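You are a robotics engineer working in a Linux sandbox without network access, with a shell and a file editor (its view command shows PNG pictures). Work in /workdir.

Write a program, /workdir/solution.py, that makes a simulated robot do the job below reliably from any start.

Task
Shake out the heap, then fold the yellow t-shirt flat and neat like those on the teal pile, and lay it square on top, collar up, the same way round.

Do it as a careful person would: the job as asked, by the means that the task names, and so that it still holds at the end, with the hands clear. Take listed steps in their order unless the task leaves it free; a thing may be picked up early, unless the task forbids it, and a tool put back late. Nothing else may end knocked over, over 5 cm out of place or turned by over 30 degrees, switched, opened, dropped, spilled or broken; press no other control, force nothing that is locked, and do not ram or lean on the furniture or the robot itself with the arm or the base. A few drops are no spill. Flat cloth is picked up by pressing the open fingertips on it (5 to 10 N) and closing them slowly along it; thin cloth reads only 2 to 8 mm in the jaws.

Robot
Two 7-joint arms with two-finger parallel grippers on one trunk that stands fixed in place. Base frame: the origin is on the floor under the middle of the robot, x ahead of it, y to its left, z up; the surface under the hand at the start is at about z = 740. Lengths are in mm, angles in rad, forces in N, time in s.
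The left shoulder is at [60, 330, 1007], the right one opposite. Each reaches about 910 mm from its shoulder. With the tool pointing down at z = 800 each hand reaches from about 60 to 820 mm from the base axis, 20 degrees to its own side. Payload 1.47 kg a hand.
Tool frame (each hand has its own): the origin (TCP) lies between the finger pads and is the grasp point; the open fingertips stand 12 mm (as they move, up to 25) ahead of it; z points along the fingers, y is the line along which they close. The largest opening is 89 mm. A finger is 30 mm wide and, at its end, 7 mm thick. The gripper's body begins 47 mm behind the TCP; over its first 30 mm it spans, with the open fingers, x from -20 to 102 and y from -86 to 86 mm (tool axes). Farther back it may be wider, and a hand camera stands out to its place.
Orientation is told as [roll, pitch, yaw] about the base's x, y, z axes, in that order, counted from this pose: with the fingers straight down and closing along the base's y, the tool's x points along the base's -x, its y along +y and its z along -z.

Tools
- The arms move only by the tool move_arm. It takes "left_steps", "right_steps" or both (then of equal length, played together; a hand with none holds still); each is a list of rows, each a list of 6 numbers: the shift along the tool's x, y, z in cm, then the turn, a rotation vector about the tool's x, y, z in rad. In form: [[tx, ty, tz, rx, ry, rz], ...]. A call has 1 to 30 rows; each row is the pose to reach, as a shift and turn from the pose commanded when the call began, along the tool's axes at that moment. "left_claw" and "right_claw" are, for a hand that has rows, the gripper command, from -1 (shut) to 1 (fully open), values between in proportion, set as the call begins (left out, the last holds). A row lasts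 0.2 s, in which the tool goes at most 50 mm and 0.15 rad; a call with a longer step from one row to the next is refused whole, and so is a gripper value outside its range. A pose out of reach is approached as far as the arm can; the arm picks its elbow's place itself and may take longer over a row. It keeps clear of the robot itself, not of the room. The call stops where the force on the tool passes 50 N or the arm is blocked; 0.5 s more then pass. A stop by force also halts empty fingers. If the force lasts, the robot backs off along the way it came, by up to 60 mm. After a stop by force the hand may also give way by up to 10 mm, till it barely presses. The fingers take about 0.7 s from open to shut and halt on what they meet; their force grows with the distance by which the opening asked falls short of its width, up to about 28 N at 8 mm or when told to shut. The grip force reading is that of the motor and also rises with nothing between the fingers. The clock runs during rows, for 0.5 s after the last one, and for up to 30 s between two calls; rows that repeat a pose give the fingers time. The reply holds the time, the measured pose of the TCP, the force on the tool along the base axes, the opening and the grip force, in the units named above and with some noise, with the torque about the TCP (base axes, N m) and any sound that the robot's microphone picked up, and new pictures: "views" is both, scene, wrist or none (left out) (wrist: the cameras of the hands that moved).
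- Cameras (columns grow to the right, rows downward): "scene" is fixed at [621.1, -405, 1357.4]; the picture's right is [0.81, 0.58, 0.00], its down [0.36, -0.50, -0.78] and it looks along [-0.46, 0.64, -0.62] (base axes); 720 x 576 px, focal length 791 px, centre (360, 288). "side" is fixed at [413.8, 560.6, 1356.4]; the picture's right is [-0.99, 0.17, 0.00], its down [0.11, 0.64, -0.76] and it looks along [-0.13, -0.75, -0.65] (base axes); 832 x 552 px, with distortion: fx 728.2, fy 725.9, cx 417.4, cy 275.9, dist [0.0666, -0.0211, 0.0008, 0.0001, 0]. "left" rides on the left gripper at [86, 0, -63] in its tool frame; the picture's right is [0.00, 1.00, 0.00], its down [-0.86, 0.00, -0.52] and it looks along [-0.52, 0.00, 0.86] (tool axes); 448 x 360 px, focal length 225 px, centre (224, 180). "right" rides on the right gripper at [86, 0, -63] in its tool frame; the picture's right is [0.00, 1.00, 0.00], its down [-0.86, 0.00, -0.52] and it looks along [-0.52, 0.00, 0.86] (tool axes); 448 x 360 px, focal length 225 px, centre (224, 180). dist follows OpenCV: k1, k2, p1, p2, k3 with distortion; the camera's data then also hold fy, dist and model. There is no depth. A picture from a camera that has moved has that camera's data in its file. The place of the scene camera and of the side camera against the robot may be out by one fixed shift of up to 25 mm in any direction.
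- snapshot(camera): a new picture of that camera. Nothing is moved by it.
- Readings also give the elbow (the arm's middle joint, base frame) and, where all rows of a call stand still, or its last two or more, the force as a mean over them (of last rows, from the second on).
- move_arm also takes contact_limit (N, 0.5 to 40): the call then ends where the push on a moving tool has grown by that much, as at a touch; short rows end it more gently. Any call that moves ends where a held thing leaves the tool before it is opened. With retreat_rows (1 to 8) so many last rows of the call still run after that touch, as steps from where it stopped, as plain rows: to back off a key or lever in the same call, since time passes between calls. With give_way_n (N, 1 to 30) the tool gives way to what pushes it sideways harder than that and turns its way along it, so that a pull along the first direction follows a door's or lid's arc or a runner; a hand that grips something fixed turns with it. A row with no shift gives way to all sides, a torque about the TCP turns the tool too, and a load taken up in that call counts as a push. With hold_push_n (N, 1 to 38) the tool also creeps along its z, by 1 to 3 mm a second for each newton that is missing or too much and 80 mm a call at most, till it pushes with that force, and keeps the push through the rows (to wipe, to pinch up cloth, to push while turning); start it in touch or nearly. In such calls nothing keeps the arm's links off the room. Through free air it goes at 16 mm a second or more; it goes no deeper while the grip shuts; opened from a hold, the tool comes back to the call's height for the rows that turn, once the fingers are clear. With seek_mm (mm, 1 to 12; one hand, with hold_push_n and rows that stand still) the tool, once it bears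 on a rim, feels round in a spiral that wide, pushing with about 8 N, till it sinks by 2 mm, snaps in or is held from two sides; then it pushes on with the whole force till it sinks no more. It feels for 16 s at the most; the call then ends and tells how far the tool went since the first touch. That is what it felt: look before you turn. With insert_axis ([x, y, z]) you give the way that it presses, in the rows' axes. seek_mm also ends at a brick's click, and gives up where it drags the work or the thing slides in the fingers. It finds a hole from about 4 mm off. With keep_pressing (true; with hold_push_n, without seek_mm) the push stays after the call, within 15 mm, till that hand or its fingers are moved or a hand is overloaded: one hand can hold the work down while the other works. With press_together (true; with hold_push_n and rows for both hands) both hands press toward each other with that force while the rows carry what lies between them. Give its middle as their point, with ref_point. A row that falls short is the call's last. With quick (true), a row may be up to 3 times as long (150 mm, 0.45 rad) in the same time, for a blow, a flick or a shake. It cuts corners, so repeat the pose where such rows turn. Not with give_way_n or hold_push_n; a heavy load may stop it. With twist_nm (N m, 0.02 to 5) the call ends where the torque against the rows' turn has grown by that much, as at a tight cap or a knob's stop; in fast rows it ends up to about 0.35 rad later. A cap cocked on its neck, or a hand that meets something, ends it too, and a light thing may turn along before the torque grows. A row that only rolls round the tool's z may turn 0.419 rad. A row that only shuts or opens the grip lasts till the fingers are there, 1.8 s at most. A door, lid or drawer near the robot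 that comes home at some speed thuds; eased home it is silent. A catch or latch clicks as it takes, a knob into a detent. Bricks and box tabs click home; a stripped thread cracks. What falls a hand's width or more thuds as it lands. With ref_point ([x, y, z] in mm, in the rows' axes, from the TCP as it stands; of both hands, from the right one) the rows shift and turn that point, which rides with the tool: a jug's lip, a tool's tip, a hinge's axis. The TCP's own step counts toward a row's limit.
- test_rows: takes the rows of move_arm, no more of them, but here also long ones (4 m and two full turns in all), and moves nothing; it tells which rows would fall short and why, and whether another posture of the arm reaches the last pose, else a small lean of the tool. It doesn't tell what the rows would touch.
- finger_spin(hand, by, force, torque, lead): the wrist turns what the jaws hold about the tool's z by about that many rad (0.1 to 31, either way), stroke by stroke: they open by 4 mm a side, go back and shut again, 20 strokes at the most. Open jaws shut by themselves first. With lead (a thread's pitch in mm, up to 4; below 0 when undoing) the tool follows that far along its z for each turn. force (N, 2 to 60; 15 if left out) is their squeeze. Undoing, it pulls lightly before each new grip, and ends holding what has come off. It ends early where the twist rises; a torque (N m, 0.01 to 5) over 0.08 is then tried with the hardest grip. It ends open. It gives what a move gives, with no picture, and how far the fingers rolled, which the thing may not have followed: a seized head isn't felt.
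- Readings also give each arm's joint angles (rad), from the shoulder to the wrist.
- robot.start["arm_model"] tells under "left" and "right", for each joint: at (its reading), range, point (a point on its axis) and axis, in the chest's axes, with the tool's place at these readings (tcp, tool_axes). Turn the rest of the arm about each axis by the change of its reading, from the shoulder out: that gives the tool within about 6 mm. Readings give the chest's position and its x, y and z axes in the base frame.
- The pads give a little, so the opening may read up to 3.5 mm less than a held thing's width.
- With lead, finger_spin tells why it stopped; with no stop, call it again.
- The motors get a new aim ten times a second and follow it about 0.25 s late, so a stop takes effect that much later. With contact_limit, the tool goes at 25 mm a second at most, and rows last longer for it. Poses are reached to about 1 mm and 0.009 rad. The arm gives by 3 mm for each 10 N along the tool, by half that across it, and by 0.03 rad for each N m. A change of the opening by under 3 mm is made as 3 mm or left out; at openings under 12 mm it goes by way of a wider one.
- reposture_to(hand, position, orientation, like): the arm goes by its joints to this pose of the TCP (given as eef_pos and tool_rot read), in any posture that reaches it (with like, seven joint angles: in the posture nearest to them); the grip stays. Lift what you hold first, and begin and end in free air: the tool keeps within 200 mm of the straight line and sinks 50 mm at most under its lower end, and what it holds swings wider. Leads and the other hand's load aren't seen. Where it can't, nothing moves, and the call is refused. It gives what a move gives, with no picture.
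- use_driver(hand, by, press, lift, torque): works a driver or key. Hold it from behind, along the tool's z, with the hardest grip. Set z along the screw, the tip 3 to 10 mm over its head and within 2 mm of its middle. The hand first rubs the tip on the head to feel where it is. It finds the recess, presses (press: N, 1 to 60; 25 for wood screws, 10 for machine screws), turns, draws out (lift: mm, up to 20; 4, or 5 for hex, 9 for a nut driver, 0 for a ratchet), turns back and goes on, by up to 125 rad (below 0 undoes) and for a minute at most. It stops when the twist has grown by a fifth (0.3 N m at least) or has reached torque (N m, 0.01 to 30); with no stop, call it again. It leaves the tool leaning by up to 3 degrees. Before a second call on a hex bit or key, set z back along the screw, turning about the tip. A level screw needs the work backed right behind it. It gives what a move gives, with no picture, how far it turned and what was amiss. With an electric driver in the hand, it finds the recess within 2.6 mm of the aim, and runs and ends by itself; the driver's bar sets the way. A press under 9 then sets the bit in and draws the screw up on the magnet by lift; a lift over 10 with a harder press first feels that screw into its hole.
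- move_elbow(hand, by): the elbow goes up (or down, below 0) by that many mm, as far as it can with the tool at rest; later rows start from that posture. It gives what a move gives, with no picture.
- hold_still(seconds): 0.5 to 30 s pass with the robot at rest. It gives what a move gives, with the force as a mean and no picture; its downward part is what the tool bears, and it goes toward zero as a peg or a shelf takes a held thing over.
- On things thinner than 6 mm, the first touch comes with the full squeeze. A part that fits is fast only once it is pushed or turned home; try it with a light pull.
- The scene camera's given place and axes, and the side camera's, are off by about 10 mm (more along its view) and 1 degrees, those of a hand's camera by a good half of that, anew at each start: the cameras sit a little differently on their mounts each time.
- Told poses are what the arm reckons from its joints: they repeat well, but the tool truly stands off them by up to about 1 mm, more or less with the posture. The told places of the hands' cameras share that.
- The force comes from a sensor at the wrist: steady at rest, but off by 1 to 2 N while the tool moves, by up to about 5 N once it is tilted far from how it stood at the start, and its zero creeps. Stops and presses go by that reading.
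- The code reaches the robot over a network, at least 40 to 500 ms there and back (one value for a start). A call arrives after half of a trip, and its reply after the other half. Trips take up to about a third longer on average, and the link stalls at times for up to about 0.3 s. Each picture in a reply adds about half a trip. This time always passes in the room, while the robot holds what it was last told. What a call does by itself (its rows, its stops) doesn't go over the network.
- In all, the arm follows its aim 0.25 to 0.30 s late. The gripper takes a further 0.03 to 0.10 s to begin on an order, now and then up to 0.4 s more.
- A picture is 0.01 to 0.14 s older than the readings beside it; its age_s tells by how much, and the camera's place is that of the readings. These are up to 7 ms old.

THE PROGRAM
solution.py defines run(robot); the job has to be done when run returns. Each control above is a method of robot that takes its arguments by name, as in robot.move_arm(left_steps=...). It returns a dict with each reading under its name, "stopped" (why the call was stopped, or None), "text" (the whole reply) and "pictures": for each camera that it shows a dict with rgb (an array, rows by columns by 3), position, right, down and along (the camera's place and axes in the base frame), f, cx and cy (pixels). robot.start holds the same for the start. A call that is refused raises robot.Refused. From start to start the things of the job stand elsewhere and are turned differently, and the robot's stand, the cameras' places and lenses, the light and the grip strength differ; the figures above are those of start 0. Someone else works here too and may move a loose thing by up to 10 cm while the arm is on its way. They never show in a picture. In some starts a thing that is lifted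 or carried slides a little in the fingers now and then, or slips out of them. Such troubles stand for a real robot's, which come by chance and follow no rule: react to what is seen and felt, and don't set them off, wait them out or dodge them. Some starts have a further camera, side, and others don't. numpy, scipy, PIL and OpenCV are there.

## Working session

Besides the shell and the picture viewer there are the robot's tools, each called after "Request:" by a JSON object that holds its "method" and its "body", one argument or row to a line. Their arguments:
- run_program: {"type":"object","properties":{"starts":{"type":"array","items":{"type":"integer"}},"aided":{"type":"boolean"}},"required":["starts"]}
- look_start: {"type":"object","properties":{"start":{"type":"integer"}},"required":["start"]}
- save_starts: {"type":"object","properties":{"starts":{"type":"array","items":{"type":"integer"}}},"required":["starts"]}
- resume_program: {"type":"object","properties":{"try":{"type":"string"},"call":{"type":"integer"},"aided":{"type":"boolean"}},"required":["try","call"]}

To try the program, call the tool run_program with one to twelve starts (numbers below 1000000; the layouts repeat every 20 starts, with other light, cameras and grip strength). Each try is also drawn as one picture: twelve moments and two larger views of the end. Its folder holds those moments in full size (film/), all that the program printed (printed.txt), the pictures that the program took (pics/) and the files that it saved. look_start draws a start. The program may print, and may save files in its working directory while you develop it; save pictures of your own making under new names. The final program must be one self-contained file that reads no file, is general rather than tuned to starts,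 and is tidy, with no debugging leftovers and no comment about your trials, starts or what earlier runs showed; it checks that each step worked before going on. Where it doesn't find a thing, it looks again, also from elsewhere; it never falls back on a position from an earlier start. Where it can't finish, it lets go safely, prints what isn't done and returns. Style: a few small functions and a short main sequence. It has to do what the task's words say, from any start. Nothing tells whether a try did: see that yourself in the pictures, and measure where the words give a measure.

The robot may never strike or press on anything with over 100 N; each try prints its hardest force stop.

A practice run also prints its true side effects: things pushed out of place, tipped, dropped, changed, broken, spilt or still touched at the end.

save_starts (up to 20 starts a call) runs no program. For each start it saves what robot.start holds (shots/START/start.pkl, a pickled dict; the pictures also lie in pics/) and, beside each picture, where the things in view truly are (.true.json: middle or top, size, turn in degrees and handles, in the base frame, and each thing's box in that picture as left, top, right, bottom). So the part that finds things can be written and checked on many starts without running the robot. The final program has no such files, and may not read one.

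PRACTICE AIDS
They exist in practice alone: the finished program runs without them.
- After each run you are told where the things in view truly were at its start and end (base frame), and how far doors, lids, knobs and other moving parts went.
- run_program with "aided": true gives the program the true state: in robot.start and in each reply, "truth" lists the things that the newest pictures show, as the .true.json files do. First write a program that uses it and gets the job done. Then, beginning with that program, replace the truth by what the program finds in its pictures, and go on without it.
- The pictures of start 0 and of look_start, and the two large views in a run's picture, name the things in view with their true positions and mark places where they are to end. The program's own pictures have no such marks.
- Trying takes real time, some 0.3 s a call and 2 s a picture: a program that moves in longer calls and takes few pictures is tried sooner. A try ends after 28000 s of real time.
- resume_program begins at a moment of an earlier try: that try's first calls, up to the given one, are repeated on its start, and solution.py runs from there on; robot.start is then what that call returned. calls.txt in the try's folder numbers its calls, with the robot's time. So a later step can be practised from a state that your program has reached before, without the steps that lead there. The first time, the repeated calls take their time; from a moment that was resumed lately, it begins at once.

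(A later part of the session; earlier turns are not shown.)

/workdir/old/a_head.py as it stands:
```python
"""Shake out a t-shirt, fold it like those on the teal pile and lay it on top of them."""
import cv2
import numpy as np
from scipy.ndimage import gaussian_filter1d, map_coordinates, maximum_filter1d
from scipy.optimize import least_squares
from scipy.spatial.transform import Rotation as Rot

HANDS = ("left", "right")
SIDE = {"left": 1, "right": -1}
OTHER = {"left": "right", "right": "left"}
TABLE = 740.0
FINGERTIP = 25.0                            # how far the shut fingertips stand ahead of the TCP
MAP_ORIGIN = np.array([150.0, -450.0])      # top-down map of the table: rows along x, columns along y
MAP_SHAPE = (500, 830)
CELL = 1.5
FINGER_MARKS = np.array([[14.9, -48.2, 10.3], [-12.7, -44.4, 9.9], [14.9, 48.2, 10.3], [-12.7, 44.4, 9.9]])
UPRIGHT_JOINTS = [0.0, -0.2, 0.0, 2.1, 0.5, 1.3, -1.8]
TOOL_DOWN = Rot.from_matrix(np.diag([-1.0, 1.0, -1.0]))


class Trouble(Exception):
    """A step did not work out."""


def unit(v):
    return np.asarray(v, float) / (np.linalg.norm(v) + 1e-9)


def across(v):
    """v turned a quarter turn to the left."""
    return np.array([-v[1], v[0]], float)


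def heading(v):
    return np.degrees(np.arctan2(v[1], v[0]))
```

View /workdir/view/a.jpg

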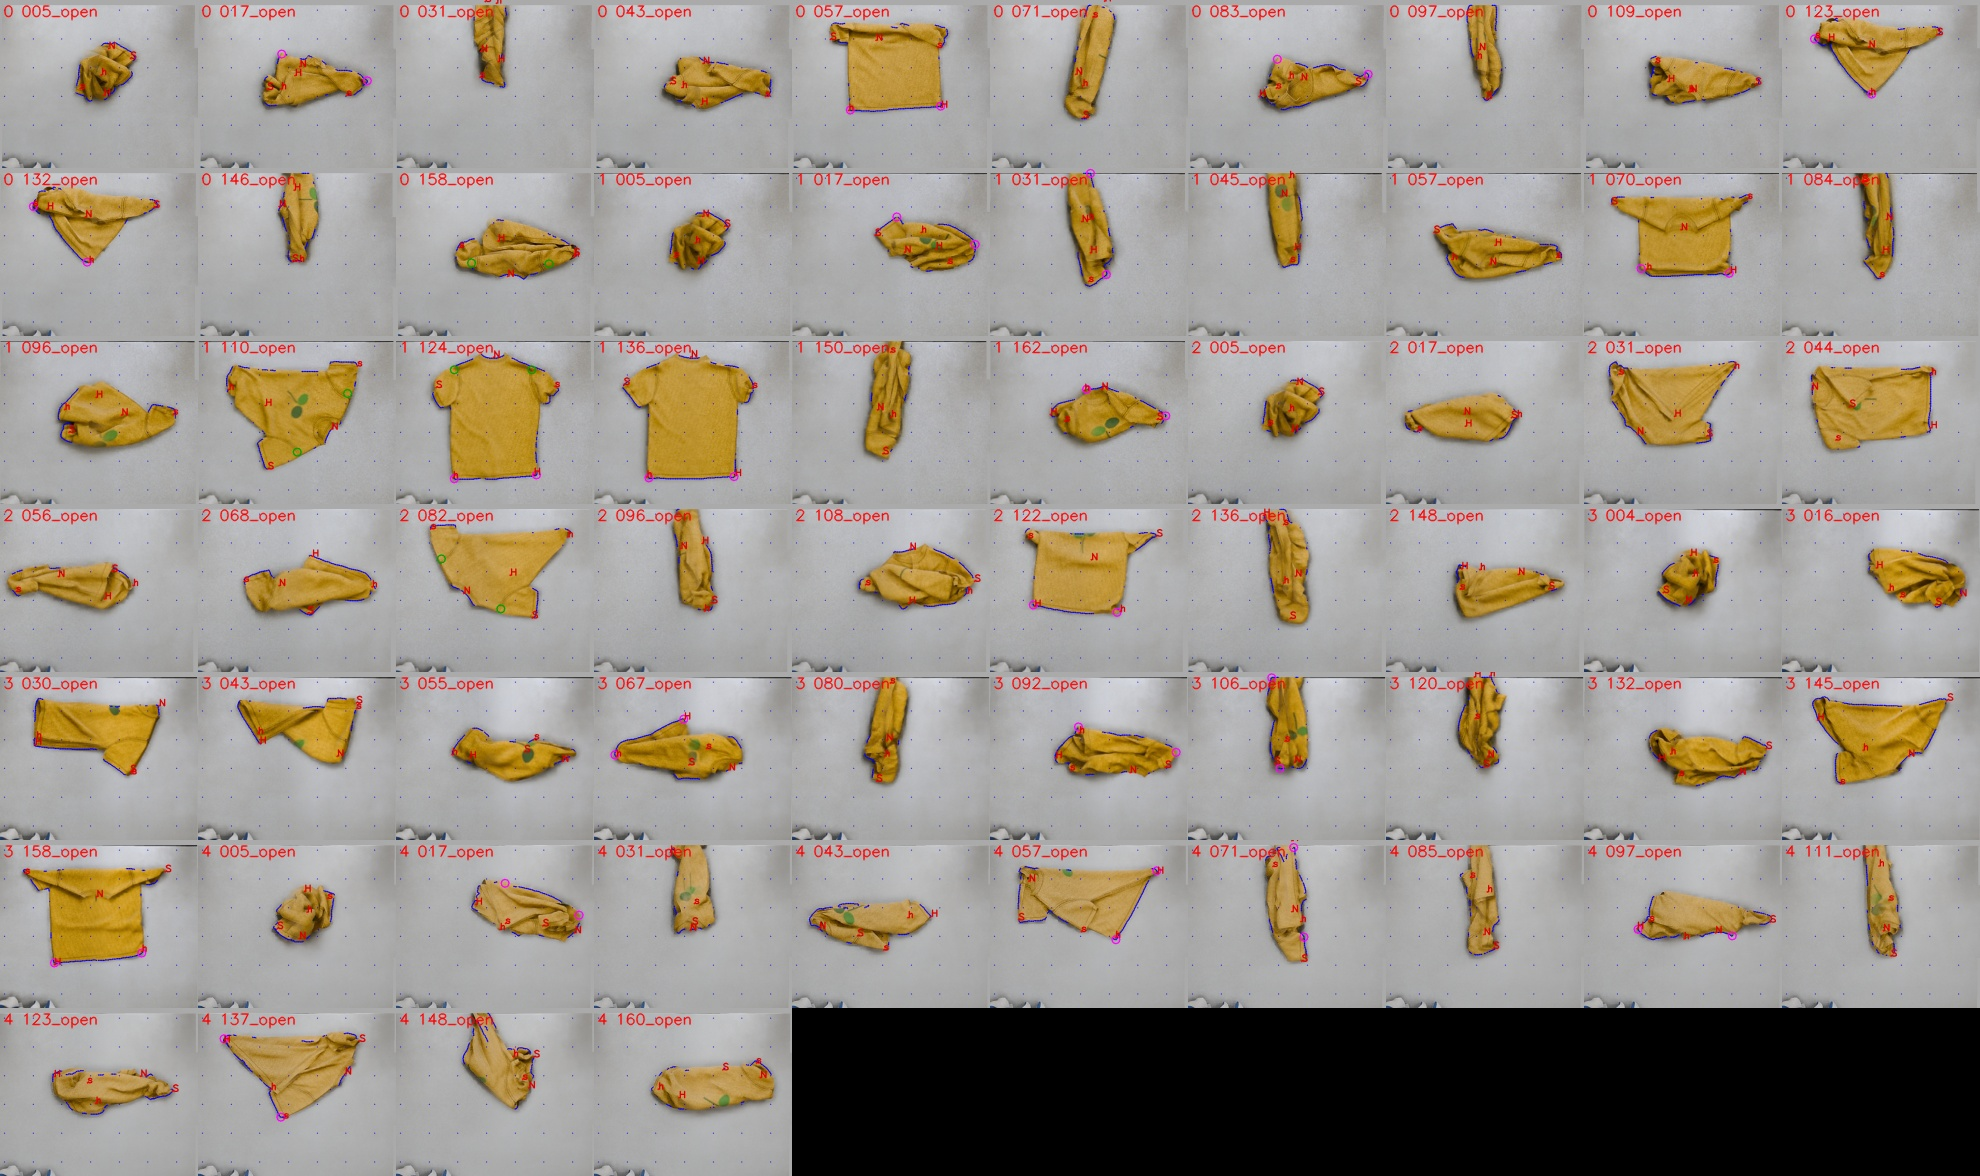

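View /workdir/view/b.jpg

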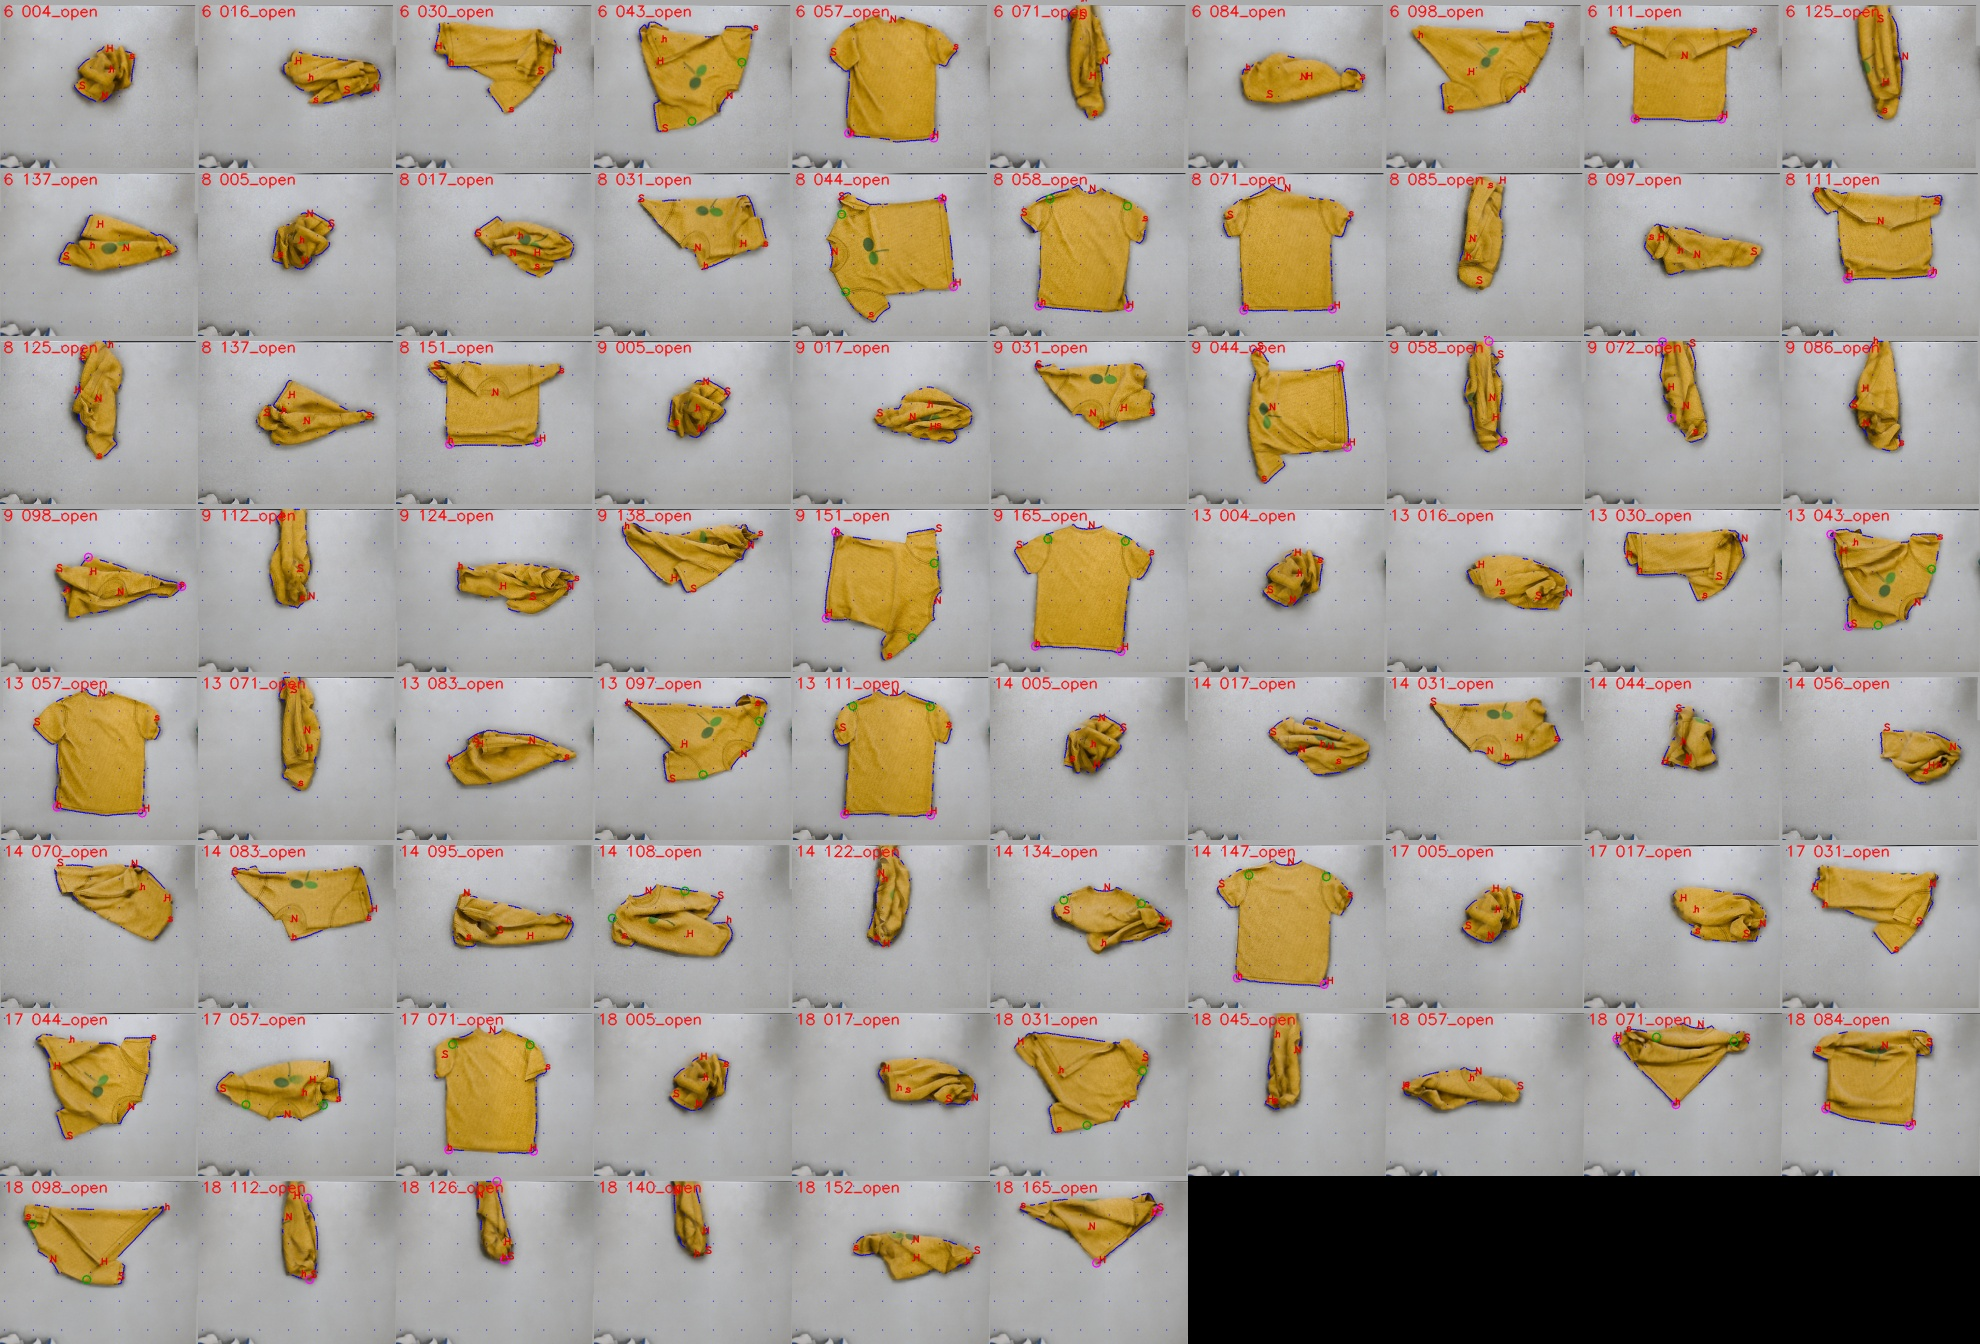

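```bash
cd /workdir; wc -l src/*.py dev/*.py; cat src/a_head.py src/b_see.py
```

```text
   57 src/a_head.py
  199 src/b_see.py
  166 src/c_move.py
  227 src/d_job.py
  106 dev/base6.py
   20 dev/cam.py
    1 dev/cap.py
   19 dev/e1.py
   33 dev/e2.py
   85 dev/e3.py
  121 dev/e4.py
  165 dev/e5.py
  179 dev/e6.py
   58 dev/e7.py
   60 dev/e8.py
   30 dev/fing.py
   46 dev/fing2.py
   21 dev/jl.py
   45 dev/kin.py
   34 dev/kv.py
   79 dev/lib0.py
   52 dev/lib1.py
   41 dev/mock.py
   19 dev/mont.py
  103 dev/spy.py
   14 dev/sum.py
   14 dev/t_flat.py
   27 dev/t_hem.py
   11 dev/t_top.py
   22 dev/vw.py
 2054 total
"""Shake out a t-shirt, fold it like those on the teal pile and lay it on top of them."""
import contextlib

import cv2
import numpy as np
from scipy.ndimage import gaussian_filter1d, map_coordinates, maximum_filter1d
from scipy.optimize import least_squares
from scipy.spatial.transform import Rotation as Rot

HANDS = ("left", "right")
SIDE = {"left": 1, "right": -1}
OTHER = {"left": "right", "right": "left"}

# Lengths are in mm, heights count from the table's top.
TABLE = 740.0
TABLE_EDGE = 182.0
WORK = np.array([450.0, 25.0])              # middle of the free table that both hands reach
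AHEAD, LEFT = np.array([1.0, 0.0]), np.array([0.0, 1.0])

# Halves of the flat shirt's outline: across from its middle line, and up from its hem.
HEMLINE = np.array([[0, 0], [80, 0], [159, 0], [159, 100], [159, 200]])
NECKLINE = np.array([[0, 414], [25, 419], [47, 428], [70, 417], [130, 391]])
FLAT_AREA = 140000.0
FOLDED = np.array([190.0, 228.0])           # width and length of a folded shirt
PILE_TOP = 42.0

MAP_ORIGIN = np.array([150.0, -450.0])      # top-down map of the table: rows along x, columns along y
MAP_SHAPE = (500, 830)
CELL = 1.5

FINGERTIP = 25.0                            # how far the shut fingertips stand ahead of the TCP
FINGER_MARKS = np.array([[14.9, -48.2, 10.3], [-12.7, -44.4, 9.9], [14.9, 48.2, 10.3], [-12.7, 44.4, 9.9]])
FINGER_ROW = 208                            # the open fingers hide the sides of a hand picture below this row
UPRIGHT_JOINTS = [0.0, -0.2, 0.0, 2.1, 0.5, 1.3, -1.8]
TOOL_DOWN = Rot.from_matrix(np.diag([-1.0, 1.0, -1.0]))
TIME_LIMIT = 1500.0


class Trouble(Exception):
    """A step did not work out."""


def unit(v):
    return np.asarray(v, float) / (np.linalg.norm(v) + 1e-9)


def across(v):
    """v turned a quarter turn to the left."""
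    return np.array([-v[1], v[0]], float)


def heading(v):
    return np.degrees(np.arctan2(v[1], v[0]))


def distance(a, b):
    return np.linalg.norm(np.subtract(a, b), axis=-1)
# ---------------------------------------------------------------- seeing

def project(pic, points):
    d = np.asarray(points, float) - pic["position"]
    depth = np.maximum(d @ pic["along"], 1e-3)
    return np.stack([pic["cx"] + pic["f"] * (d @ pic["right"]) / depth,
                     pic["cy"] + pic["f"] * (d @ pic["down"]) / depth], -1)


def corrected(pic, error):
    """The picture with its camera shifted and turned by the error of its mount."""
    axes = np.array([pic["right"], pic["down"], pic["along"]])
    right, down, along = Rot.from_rotvec(error[3:]).as_matrix().T @ axes
    return dict(pic, position=pic["position"] + error[:3] @ axes, right=right, down=down, along=along)


def finger_marks(rgb):
    """Pixels of the two front corners of each open fingertip."""
    zoom, marks = 4, []
    value = cv2.GaussianBlur(rgb.max(2).astype(np.float32), (0, 0), 0.6)
    value = cv2.resize(value, None, fx=zoom, fy=zoom, interpolation=cv2.INTER_CUBIC)
    rows, cols = value.shape
    for mirror in (1, -1):
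        half = value[rows // 2:, ::mirror][:, :cols // 2]
        dark, light = np.percentile(half, (5, 65))
        mask = (half < 0.6 * dark + 0.4 * light).astype(np.uint8)
        v, u = np.nonzero(largest(cv2.morphologyEx(mask, cv2.MORPH_OPEN, np.ones((25, 25), np.uint8))))
        for a, b in ((u[v < v.min() + 6 * zoom].mean(), v.min()), (u.max(), v[u > u.max() - zoom].mean())):
            marks.append([a + 0.5 if mirror > 0 else cols - a - 0.5, b + 0.5 + rows // 2])
    return np.array(marks) / zoom


def mount_error(pic, tool_pos, tool_rot):
    """How far a hand camera sits off its told place, judged from where it sees its own fingers."""
    seen, marks = finger_marks(pic["rgb"]), tool_pos + tool_rot.apply(FINGER_MARKS)
    noise, spread = np.array([[0.5, 0.4], [0.4, 1.2]] * 2), np.array([5, 5, 8, 0.008, 0.008, 0.008])

    def misfit(error):
        return np.r_[((project(corrected(pic, error), marks) - seen) / noise).ravel(), error / spread]
    return least_squares(misfit, np.zeros(6), x_scale=spread, loss="soft_l1").x


def largest(mask):
    count, labels, stats, _ = cv2.connectedComponentsWithStats(mask.astype(np.uint8))
    return labels == 1 + np.argmax(stats[1:, cv2.CC_STAT_AREA]) if count > 1 else np.zeros(mask.shape, bool)


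def top_view(pics, height):
    """Map of the plane at this height over the table from hand pictures, with the table's colour scaled to 1."""
    cells = np.indices(MAP_SHAPE).transpose(1, 2, 0) * CELL + MAP_ORIGIN
    points = np.dstack([cells, np.full(MAP_SHAPE, TABLE + height)])
    total, weights = np.zeros((*MAP_SHAPE, 3), np.float32), np.zeros(MAP_SHAPE, np.float32)
    for pic in pics:
        u, v = project(pic, points).astype(np.float32).transpose(2, 0, 1)
        rows, cols = pic["rgb"].shape[:2]
        image = cv2.remap(pic["rgb"].astype(np.float32), u, v, cv2.INTER_CUBIC).clip(1, 255)
        inside = (u > 1) & (u < cols - 2) & (v > 1) & (v < rows - 2)
        fingers = (v > FINGER_ROW) & (np.abs(u - pic["cx"]) > 65)
        valid = inside & ~fingers
        grey = image[valid & (image.min(2) > 0.7 * image.max(2)) & (image.min(2) > 45)]
        if len(grey):
            distance = np.linalg.norm(points - pic["position"], axis=2)
            weight = valid * (300 / distance) ** 24
            total += image / np.median(grey, 0) * weight[..., None]
            weights += weight
    view = np.ones_like(total)
    np.divide(total, weights[..., None], out=view, where=(weights > 0)[..., None] & (cells[..., :1] > TABLE_EDGE))
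    return view


class Shape:
    """A region of the top view: its mask, its cells and its outline (base x, y; anticlockwise, 2 mm apart)."""
    STEP = 2.0

    def __init__(self, view, mask):
        mask = largest(cv2.morphologyEx(mask.astype(np.uint8), cv2.MORPH_OPEN, np.ones((3, 3), np.uint8)))
        if mask.sum() * CELL ** 2 < 5000:
            raise Trouble("not in view")
        ring = cv2.findContours(mask.astype(np.uint8), cv2.RETR_EXTERNAL, cv2.CHAIN_APPROX_NONE)[0][0]
        self.view = view
        self.mask = cv2.fillPoly(np.zeros(MAP_SHAPE, np.uint8), [ring], 1) > 0
        self.cells = np.argwhere(self.mask) * CELL + MAP_ORIGIN
        self.area, self.middle = len(self.cells) * CELL ** 2, self.cells.mean(0)
        ring = gaussian_filter1d(ring[:, 0, ::-1] * CELL + MAP_ORIGIN, 1.5, axis=0, mode="wrap")
        ring = ring[::1 if cv2.contourArea(ring.astype(np.float32), True) > 0 else -1]
        run = np.r_[0, np.cumsum(np.linalg.norm(np.diff(ring, axis=0), axis=1))]
        self.outline = np.stack([np.interp(np.arange(0, run[-1], self.STEP), run, c) for c in ring.T], 1)

    def sample(self, image, points):
        return map_coordinates(image, np.moveaxis((points - MAP_ORIGIN) / CELL, -1, 0), order=1, mode="nearest")

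    def inward(self, point, radius=45):
        return unit(self.cells[np.linalg.norm(self.cells - point, axis=1) < radius].mean(0) - point)

    def extreme(self, direction):
        return self.outline[np.argmax(self.outline @ unit(direction))]

    def corners(self, arm=15):
        """Indices of the outline's outward corners."""
        ahead, behind = (np.roll(self.outline, k, 0) - self.outline for k in (-arm, arm))
        turn = np.angle((ahead @ [1, 1j]) / -(behind @ [1, 1j]), deg=True)
        return np.nonzero((turn > 35) & (turn == maximum_filter1d(turn, arm, mode="wrap")))[0]

    def stitching(self):
        """For each outline point: does a thin dark line run beside the edge there, as along a hem?"""
        tangent = gaussian_filter1d(self.outline, 5, axis=0, order=1, mode="wrap")
        normal = tangent[:, ::-1] * [-1, 1] / (np.linalg.norm(tangent, axis=1, keepdims=True) + 1e-9)
        points = self.outline[:, None] + normal[:, None] * np.arange(6, 26)[:, None]
        light = np.log(self.sample(self.view[..., :2].sum(2), points))
        light = gaussian_filter1d(light, 4, axis=0, mode="wrap")
        dip = np.minimum(light[:, :-8], light[:, 8:]) - light[:, 4:-4]
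        return dip.max(1) > 0.02


class Frame:
    """Flat axes on a garment: across it from its middle line, and along it toward its collar."""

    def __init__(self, x, y, angle):
        self.origin, self.angle = np.array([x, y]), angle
        self.up = np.array([np.cos(angle), np.sin(angle)])
        self.side = across(self.up)

    def place(self, points):
        return self.origin + np.asarray(points, float) @ [self.side, self.up]

    def local(self, points):
        return (points - self.origin) @ np.array([self.side, self.up]).T


def find_shirt(view):
    red, green, blue = view.transpose(2, 0, 1)
    return Shape(view, (blue < 0.64 * green) & (green > 0.1))


def find_pile(view):
    red, green, blue = view.transpose(2, 0, 1)
    return Shape(view, (red < 0.62 * green) & (blue > 0.7 * green) & (green > 0.08))


def shows_print(shirt):
    """Is the green print on the chest in view?"""
    red, green, blue = shirt.view[shirt.mask].T
    return np.sum(red / green < 0.75 * np.median(red / green)) * CELL ** 2 > 400


def find_hem(shirt):
    """The two corners with the longest straight stitched edge between them; the shirt lies to its left."""
    stitched, corners, count = shirt.stitching(), shirt.corners(), len(shirt.outline)
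    best, best_score = None, 130
    for i in corners:
        for j in corners:
            path = np.arange(i, i + (j - i) % count + 1) % count
            a, b = shirt.outline[i], shirt.outline[j]
            length = np.linalg.norm(b - a)
            if not 260 < length < 360 or np.abs((shirt.outline[path] - a) @ across(unit(b - a))).max() > 35:
                continue
            score = stitched[path].sum() * shirt.STEP - (len(path) * shirt.STEP - length)
            if score > best_score:
                best, best_score = (a, b), score
    return best


def find_collar(shirt):
    """The shirt's frame, if its collar and both shoulders lie open along the outline."""
    count = len(shirt.outline)
    runs = shirt.outline[(np.arange(count)[:, None] + np.arange(-66, 67)) % count] @ [1, 1j]
    middles, chords = (runs[:, 0] + runs[:, -1]) / 2, runs[:, -1] - runs[:, 0]
    local = (runs - middles[:, None]) * np.exp(-1j * np.angle(chords))[:, None]
    to_hem = np.interp(np.abs(local.real), *NECKLINE.T) + local.imag
    error = np.where(np.abs(chords) > 225, to_hem.std(1), np.inf)
    best = np.argmin(error)
    angle = np.angle(chords[best]) - np.pi / 2
    origin = middles[best] - to_hem[best].mean() * np.exp(1j * angle)
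    frame = Frame(origin.real, origin.imag, angle)
    on_cloth = shirt.sample(shirt.mask, frame.place([[-125, 372], [125, 372]])).all()
    return frame if error[best] < 3.5 and on_cloth else None


def fit_body(shirt, frame, sides=(1, -1)):
    """The frame refined on hem, side seams and shoulders of these sides, and the worst gap to the flat shirt."""
    depth = [cv2.distanceTransform(m.astype(np.uint8), cv2.DIST_L2, 5) for m in (~shirt.mask, shirt.mask)]
    half = np.vstack([np.linspace(a, b, 12) for line in (HEMLINE, NECKLINE) for a, b in zip(line, line[1:])])
    pattern = np.vstack([half * [s, 1] for s in sides])

    def misfit(guess):
        return shirt.sample((depth[0] - depth[1]) * CELL, Frame(*guess).place(pattern))
    fit = least_squares(misfit, [*frame.origin, frame.angle], x_scale=[1, 1, 0.004], loss="cauchy", f_scale=6)
    return Frame(*fit.x), np.abs(fit.fun).max()


def fit_box(shape, frame):
    """The frame in the middle of the rectangle that best matches the outline, turned about like the given one,
    the rectangle's size, and how far the shape sticks out at its sides."""
    def misfit(guess):
        return (np.abs(Frame(*guess[:3]).local(shape.outline)) - guess[3:] / 2).max(1)
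    first = [*shape.middle, frame.angle, *np.sqrt(12) * frame.local(shape.cells).std(0)]
    fit = least_squares(misfit, first, x_scale=[1, 1, 0.01, 1, 1], loss="cauchy", f_scale=5)
    box = Frame(*fit.x[:3])
    return box, fit.x[3:], np.abs(box.local(shape.outline)[:, 0]).max() - fit.x[3] / 2
```

```bash
cd /workdir; cat src/c_move.py src/d_job.py
```

```text
# ---------------------------------------------------------------- moving
# A pose is [x, y, height, yaw, lean_x, lean_y]: the place of the shut fingertips, and in degrees the hand's
# turn and the lean of its fingers from straight down. A stage gives a pose for one hand or for both.

def pose(xy, height, yaw=0, lean=(0, 0)):
    return np.array([*xy, height, yaw, *lean], float)


def shifted(stage, xy=(0, 0), up=0):
    return {hand: p + pose(xy, up) for hand, p in stage.items()}


def tilt(lean):
    return Rot.from_rotvec([lean[1], -lean[0], 0], degrees=True)


def rotation(p):
    return tilt(p[4:]) * Rot.from_euler("z", p[3], degrees=True) * TOOL_DOWN


def tcp(p):
    return p[:3] + [0, 0, TABLE] - rotation(p).apply([0, 0, FINGERTIP])


def yaw_for(hand, closing, near=165):
    """The yaw, nearest to this hand's mirror image of near, at which the jaws close along this direction."""
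    middle = SIDE[hand] * near
    return middle + (heading(closing) - middle) % 180 - 90


def stand_by(hand):
    return {hand: pose((360, SIDE[hand] * 430), 280, SIDE[hand] * 90)}


class Arms:
    def __init__(self, robot):
        self.robot, self.reading = robot, robot.start
        self.shoulder = {h: np.add(robot.start["chest position"], robot.start["arm_model"][h]["point"][0]) for h in HANDS}
        self.mount = {h: mount_error(robot.start["pictures"][h], tcp(p), rotation(p)) for h, p in self.at().items()}

    def at(self, hands=HANDS):
        """The stage at which these hands stand."""
        stage = {}
        for hand in hands:
            turn = Rot.from_euler("xyz", self.reading[hand + "_tool_rot"])
            back = turn.apply([0, 0, 1])
            lean = -unit(back[:2]) * np.degrees(np.arccos(np.clip(back[2], -1, 1)))
            yaw = SIDE[hand] * (tilt(lean).inv() * turn).as_rotvec(degrees=True)[2]
            x, y, z = self.reading[hand + "_eef_pos"] - FINGERTIP * back
            stage[hand] = pose((x, y), z - TABLE, SIDE[hand] * ((yaw + 20) % 360 - 20), lean)
        return stage

    def holds(self, hand):
        return 0.8 < self.reading[hand + "_grip_width"] < 25

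    def reach(self, hand, xy):
        return distance(xy, self.shoulder[hand][:2])

    def share(self, a, b):
        """Which hand takes which of two points, so that neither has to reach far."""
        return dict(zip(HANDS, min((a, b), (b, a), key=lambda pair: max(map(self.reach, HANDS, pair)))))

    def in_reach(self, hand, p):
        """The pose, leaning as far as it must to keep the wrist neither too far from the shoulder nor too near."""
        p, outward = p.copy(), unit(p[:2] - self.shoulder[hand][:2])
        for _ in range(45):
            axis = rotation(p).apply([0, 0, 1])
            wrist = tcp(p) - 247 * axis - self.shoulder[hand]
            span = np.hypot(wrist @ axis, np.linalg.norm(np.cross(wrist, axis)) - 76)
            if 185 < span < 618:
                break
            p[4:] += 2 * unit(outward * (75 if span > 400 else -75) - p[4:])
        return p

    def play(self, stages, opening=None, **options):
        """One row for each stage."""
        for first in range(0, len(stages), 30):
            for hand, here in self.at(stages[0]).items():
                back, path = rotation(here).inv(), [stage[hand] for stage in stages[first:first + 30]]
                options[hand + "_steps"] = [np.r_[back.apply(tcp(p) - tcp(here)) / 10, (back * rotation(p)).as_rotvec()].tolist() for p in path]
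                if opening is not None:
                    options[hand + "_claw"] = opening / 44.5 - 1
            try:
                self.reading = self.robot.move_arm(**options)
            except self.robot.Refused as refusal:
                raise Trouble("a move was refused: %s" % refusal)
            if self.reading["stopped"]:
                break
        if "contact_limit" not in options and "hold_push_n" not in options:
            if any(distance(p[:3], stages[-1][h][:3]) > 25 for h, p in self.at(stages[0]).items()):
                raise Trouble("a move ended early: %s" % (self.reading["stopped"] or "out of reach"))

    def go(self, *stages, step=45, **options):
        """Move through the stages in straight lines."""
        path = [self.at(stages[0])]
        for stage in stages:
            legs = {h: (path[-1][h], self.in_reach(h, p)) for h, p in stage.items()}
            rows = 1 + int(max(max(distance(a[:3], b[:3]) / step, (abs(b[3] - a[3]) + distance(a[4:], b[4:])) / 8) for a, b in legs.values()))
            path += [{h: a + (b - a) * (k + 1) / rows for h, (a, b) in legs.items()} for k in range(rows)]
        self.play(path[1:], **options)

    def check_hold(self, hands):
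        if not all(map(self.holds, hands)):
            raise Trouble("the cloth is not in the fingers")

    def picture(self, hand):
        return corrected(self.robot.snapshot(camera=hand)["pictures"][hand], self.mount[hand])

    def elbow_up(self, hand):
        """Bring an arm whose elbow has wandered aside back to its upright posture, far from the joints' ends."""
        if abs(self.reading[hand + "_joint angles"][2]) > 0.4:
            with contextlib.suppress(self.robot.Refused):
                self.reading = self.robot.reposture_to(hand=hand, position=list(self.reading[hand + "_eef_pos"]),
                                                       orientation=list(self.reading[hand + "_tool_rot"]), like=UPRIGHT_JOINTS)


def look(arms, places, plane, height=400):
    """Top view from the cameras of the hands, held over these places; a hand without a place stands by."""
    stage = stand_by("left") | stand_by("right")
    for hand, xy in places.items():
        stage[hand] = pose(xy + SIDE[hand] * 28 * LEFT, height - 119, SIDE[hand] * 90, -SIDE[hand] * 31 * LEFT)
    arms.go(stage, opening=89)
    for hand in HANDS:
        arms.elbow_up(hand)
    return top_view([arms.picture(hand) for hand in places], plane)


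def pair_over(middle, apart):
    return {h: middle + SIDE[h] * apart / 2 * LEFT for h in HANDS}


def pinch(arms, stage, opening=30):
    """Press the open fingertips on the cloth at these poses and close them along it."""
    arms.go(shifted(stage, up=70), shifted(stage, up=9), opening=opening)
    close_on_cloth(arms, stage)


def close_on_cloth(arms, hands):
    arms.play([shifted(arms.at(hands), up=-6)] * 4, hold_push_n=7)
    arms.play([arms.at(hands)] * 3, opening=0, hold_push_n=7)
    arms.check_hold(hands)


def release(arms, hands, onward, opening=34):
    """Open the fingers and brush on over the pinched edge, so that it lies down flat."""
    arms.play([arms.at(hands)] * 2, opening=opening)
    arms.go(shifted(arms.at(hands), 30 * onward), shifted(arms.at(hands), 40 * onward, 70), step=20)


def let_go(arms):
    """Lay down whatever is still held, and lift the hands clear."""
    holding = [h for h in HANDS if arms.holds(h)]
    for hand in HANDS:
        if hand not in holding:
            with contextlib.suppress(Trouble):
                arms.go(shifted(arms.at([hand]), up=80), stand_by(hand), opening=60)
    if holding:
        middle = np.mean(list(arms.at(holding).values()), 0)
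        with contextlib.suppress(Trouble):
            if middle[2] > 80:
                arms.go(shifted(arms.at(holding), WORK - middle[:2]), shifted(arms.at(holding), WORK - middle[:2] - 150 * AHEAD, 40 - middle[2]))
        with contextlib.suppress(Trouble):
            arms.play([arms.at(holding)] * 3, opening=60)
            arms.go(shifted(arms.at(holding), up=120))


# ---------------------------------------------------------------- shaking out

def locate_shirt(arms):
    for offset in ((0, 0), (0, 280), (150, 0)):
        with contextlib.suppress(Trouble):
            return find_shirt(look(arms, pair_over(WORK + offset, 570), 3, 440))
    raise Trouble("the shirt is not in view")


def pull_out(arms, point, closing):
    """Lift the shirt by one point, shake it and draw it out across the table. Returns the way it trails."""
    hand = min(HANDS, key=lambda h: arms.reach(h, point))
    yaw, way = yaw_for(hand, closing), SIDE[hand] * LEFT
    arms.go({hand: pose(point, 120, yaw)} | stand_by(OTHER[hand]), opening=44)
    arms.go({hand: pose(point, 0, yaw)}, contact_limit=3)
    close_on_cloth(arms, [hand])
    top = {hand: arms.in_reach(hand, pose(WORK - 130 * way, 540, yaw))}
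    arms.go({hand: pose(point, 350, yaw)}, top)
    arms.play([shifted(top, up=-100), top] * 2 + [top], quick=True)
    arms.check_hold([hand])
    arms.go({hand: pose(WORK - 100 * way, 400, yaw)}, {hand: pose(WORK + 250 * way, 20, yaw)})
    release(arms, [hand], way)
    return -way


def spread(arms, spots, hang, sideways=False, slack=120):
    """Hang the shirt between the hands by two spots, shake it and lay it down, drawing it toward the robot or
    sideways. Returns the way it trails."""
    first, span = unit(spots["left"] - spots["right"]), distance(*spots.values())
    line = (AHEAD if first[0] > 0 else -AHEAD) if sideways else LEFT
    trail = across(line) if sideways else AHEAD
    turn = (heading(line) - heading(first) + 180) % 360 - 180
    yaws = {h: yaw_for(h, across(first), 160 - SIDE[h] * turn / 2) for h in HANDS}
    pinch(arms, {h: pose(spots[h], 0, yaws[h]) for h in HANDS})

    def abreast(middle, height, span):
        return {h: arms.in_reach(h, pose(middle + SIDE[h] * line * span / 2, height, yaws[h] + turn)) for h in HANDS}
    top = hang + 35
    arms.go(shifted(arms.at(), up=120), abreast(WORK, top, span - 25))
    arms.go(abreast(WORK, top, min(span + slack, 580)), step=8, contact_limit=2.5)
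    span = distance(*[p[:2] for p in arms.at().values()]) - 6
    rest = abreast(WORK, top, span)
    arms.play([rest, shifted(rest, -90 * trail, 30)] * 2 + [rest] * 2, quick=True)
    arms.check_hold(HANDS)
    end = WORK - trail * (215 if sideways else 160)
    way = ((hang + 30, hang + 20), (hang - 65, hang - 65), (65, 50), (0, 5))
    arms.go(*[abreast(end + trail * back, height, span) for back, height in way])
    release(arms, HANDS, -trail)
    return trail


def spread_by_shoulders(arms, shirt, frame):
    """Lay the shirt on its face, collar toward the robot; or only half way there if the arms would have to cross."""
    facing = 1 if shows_print(shirt) else -1
    spots = {h: frame.place((facing * SIDE[h] * 135, 376)) for h in HANDS}
    if unit(spots["left"] - spots["right"]) @ LEFT > -0.35:
        return spread(arms, spots, 385)
    return spread(arms, arms.share(*spots.values()), 385, sideways=True)


def spread_by_hem(arms, a, b):
    along = unit(b - a)
    return spread(arms, arms.share(a + 18 * along + 8 * across(along), b - 18 * along + 8 * across(along)), 420, sideways=True)


def loosen(arms, shirt, trail, with_one_hand):
    """Take the shirt by the corner that trailed last, and by the end farthest from that if there is room."""
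    if distance(shirt.middle, WORK) > 220:
        return pull_out(arms, shirt.cells[np.argmin(distance(shirt.cells, shirt.middle))], AHEAD)
    tip = shirt.extreme(trail)
    a, b = (p + 16 * shirt.inward(p) for p in (tip, shirt.outline[np.argmax(distance(shirt.outline, tip))]))
    if with_one_hand or distance(a, b) < 250:
        return pull_out(arms, a, shirt.inward(tip))
    return spread(arms, arms.share(a, b), 400, slack=300)


def lies_ready(shirt, frame, gap):
    """Is the shirt smooth and on its face, with both sleeves out and its collar toward the robot?"""
    sideways = frame.local(shirt.outline)[:, 0]
    return gap < 14 and min(sideways.max(), -sideways.min()) > 185 and frame.up @ AHEAD < -0.9 and not shows_print(shirt)


def shake_out(arms):
    """Spread the shirt until it lies ready to fold. Returns it and its frame."""
    trail, aimed, blind = AHEAD, 0, 0
    while arms.reading["time_s"] < TIME_LIMIT:
        shirt = locate_shirt(arms)
        frame, hem = find_collar(shirt), find_hem(shirt)
        if frame:
            body, gap = fit_body(shirt, frame)
            if lies_ready(shirt, body, gap):
                return shirt, body
        if (frame or hem) and aimed < (5 if shirt.area > 0.8 * FLAT_AREA else 1):
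            trail = spread_by_shoulders(arms, shirt, frame) if frame else spread_by_hem(arms, *hem)
            aimed += 1
        else:
            trail = loosen(arms, shirt, trail, with_one_hand=blind % 4 == 0 and shirt.area < 0.4 * FLAT_AREA or blind % 4 == 3)
            aimed, blind = 0, blind + 1
    raise Trouble("the shirt does not lie flat")


# ---------------------------------------------------------------- folding

def fold_over(arms, grips, ends):
    """Pinch at one stage, carry the cloth over in an arc and lay it down at the other."""
    pinch(arms, grips)
    ways = {h: ends[h] - grips[h] for h in HANDS}
    arc = ((0.1, 0.18), (0.45, 0.42), (0.8, 0.25), (1, 0))
    arms.go(*[{h: grips[h] + part * way + pose((0, 0), rise * np.linalg.norm(way[:2])) for h, way in ways.items()} for part, rise in arc], step=30)
    arms.check_hold(HANDS)
    release(arms, HANDS, unit(sum(unit(way[:2]) for way in ways.values())))


def fold_side(arms, shirt, frame, side, sleeve_height):
    """Fold one side of the body in, with its sleeve. Returns the shirt as it then lies."""
    points = frame.local(shirt.outline) * [side, 1]
    tip = shirt.outline[np.argmax(np.where(points[:, 1] > 250, points @ [1, 0.2], 0))]
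    corner = frame.place((points[np.argmax(points @ [1, -1])] + [-8, 18]) * [side, 1])
    grips, ends = {}, {}
    for hand, spot in arms.share(corner, tip + 12 * shirt.inward(tip, 30)).items():
        out, up = frame.local(spot)
        up, height = (up, 14) if spot is corner else (up + 10, sleeve_height)
        grips[hand] = pose(spot, 0, yaw_for(hand, frame.side))
        ends[hand] = pose(frame.place((side * (FOLDED[0] + 16) - out, up)), height, grips[hand][3])
    fold_over(arms, grips, ends)
    shirt = find_shirt(look(arms, pair_over(frame.place((0, 200)), 400), 6))
    if (side * frame.local(shirt.outline)[:, 0]).max() > FOLDED[0] / 2 + 25:
        raise Trouble("a side did not stay folded")
    return shirt


def width_at(points, start, stop):
    """Where the outline's two sides lie between two lengths."""
    band = points[(points[:, 1] > start) & (points[:, 1] < stop), 0]
    return np.array([band.min(), band.max()])


def fold_hem_up(arms, strip, frame):
    """Fold the hem up toward the collar. Returns the frame in the middle of the pack, and its size."""
    box, size, sticks_out = fit_box(strip, frame)
    if abs(size[0] - FOLDED[0]) > 22 or sticks_out > 14 or size[1] < 390:
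        raise Trouble("the sides are not folded evenly")
    points = box.local(strip.outline)
    hem, collar = -size[1] / 2, points[:, 1].max()
    sides = width_at(points, hem, hem + 40)
    drift = width_at(points, collar - 120, collar - 60).mean() - sides.mean()
    spots = arms.share(*box.place(np.c_[sides + [18, -18], [hem + 8] * 2]))
    grips = {h: pose(spot, 5, yaw_for(h, box.up, 270)) for h, spot in spots.items()}
    fold_over(arms, grips, shifted(grips, drift * box.side + 2 * (collar - FOLDED[1] - hem - 26) * box.up, 23))
    pack = find_shirt(look(arms, pair_over(box.place((0, 100)), 300), 12))
    box, size, sticks_out = fit_box(pack, box)
    length = box.local(pack.outline)[:, 1].max() + size[1] / 2
    if np.abs([size[0], length] - FOLDED).max() > 22 or sticks_out > 14:
        raise Trouble("the halves do not lie on each other")
    return Frame(*box.place((0, (length - size[1]) / 2)), box.angle), np.array([size[0], length])


def fold(arms, shirt, frame):
    shirt = fold_side(arms, shirt, frame, 1, 20)
    frame, _ = fit_body(shirt, frame, sides=[-1])
    return fold_hem_up(arms, fold_side(arms, shirt, frame, -1, 30), frame)


# ---------------------------------------------------------------- stacking

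def look_at_pile(arms, middle, plane):
    return look(arms, {"left": middle + 60 * LEFT}, plane)


def locate_pile(arms):
    """The frame in the middle of the pile, seen from straight above."""
    for offset in ((-30, 490), (100, 350), (-100, 350), (50, 600)):
        with contextlib.suppress(Trouble):
            pile = find_pile(look_at_pile(arms, WORK + offset, PILE_TOP - 8))
            pile = find_pile(look_at_pile(arms, pile.middle, PILE_TOP - 8))
            return fit_box(pile, Frame(0, 0, 0))[0]
    raise Trouble("the pile is not in view")


def stack(arms, pack, size, pile):
    """Hang the pack by the corners of its fold, which turns its front up as it is laid down. A swing puts the
    collar on the far end of the pile, which the right hand cannot reach."""
    width, length = size
    hang = length - 17

    def abreast(middle, height, line):
        return {h: pose(middle + SIDE[h] * line * (width / 2 - 18), height, heading(line) + SIDE[h] * 180, 45 * line * (h == "right")) for h in HANDS}

    def over_pile(along, height):
        return abreast(pile.place((0, along)), PILE_TOP + height, pile.side)
    edge = pack.place((0, 12 - length / 2))
    pinch(arms, abreast(edge, 12, -pack.side), opening=44)
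    arms.go(*[abreast(edge + along * pack.up, height, -pack.side) for along, height in ((30, 60), (110, hang - 28), (110, hang + 70))], step=30)
    far = next(along for along in range(60, -400, -2) if arms.reach("right", over_pile(along, 0)["right"][:2]) < 888)
    arms.go(over_pile(far - 40, hang + 28), over_pile(far, hang + 25), step=30)
    arms.check_hold(HANDS)
    swing = ((-90, 0), (-180, 0), (-90, 0), (0, 0), (-20, -65), (-60, -125))
    arms.play([shifted(arms.at(), along * pile.up, up) for along, up in swing], quick=True)
    arms.go(over_pile(60 - length / 2, 40), over_pile(19 - length / 2, 12), step=20)
    arms.check_hold(HANDS)
    release(arms, HANDS, -pile.up, opening=44)


def check_stack(arms, pile):
    pack = find_shirt(look_at_pile(arms, pile.origin, PILE_TOP + 12))
    points = pile.local(pack.outline)
    edges = np.abs([points.max(0), -points.min(0)] - FOLDED / 2).max()
    if edges > 22 or fit_box(pack, pile)[2] > 14 or not shows_print(pack):
        raise Trouble("the shirt does not lie square on the pile")


def run(robot):
    arms = Arms(robot)
    while arms.reading["time_s"] < TIME_LIMIT:
        try:
            pack, size = fold(arms, *shake_out(arms))
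            pile = locate_pile(arms)
            stack(arms, pack, size, pile)
            check_stack(arms, pile)
            print("The shirt lies folded on the pile.")
            return
        except Trouble as trouble:
            print("Starting over:", trouble)
            let_go(arms)
    print("Not done: the shirt does not lie neatly folded on the pile.")
```

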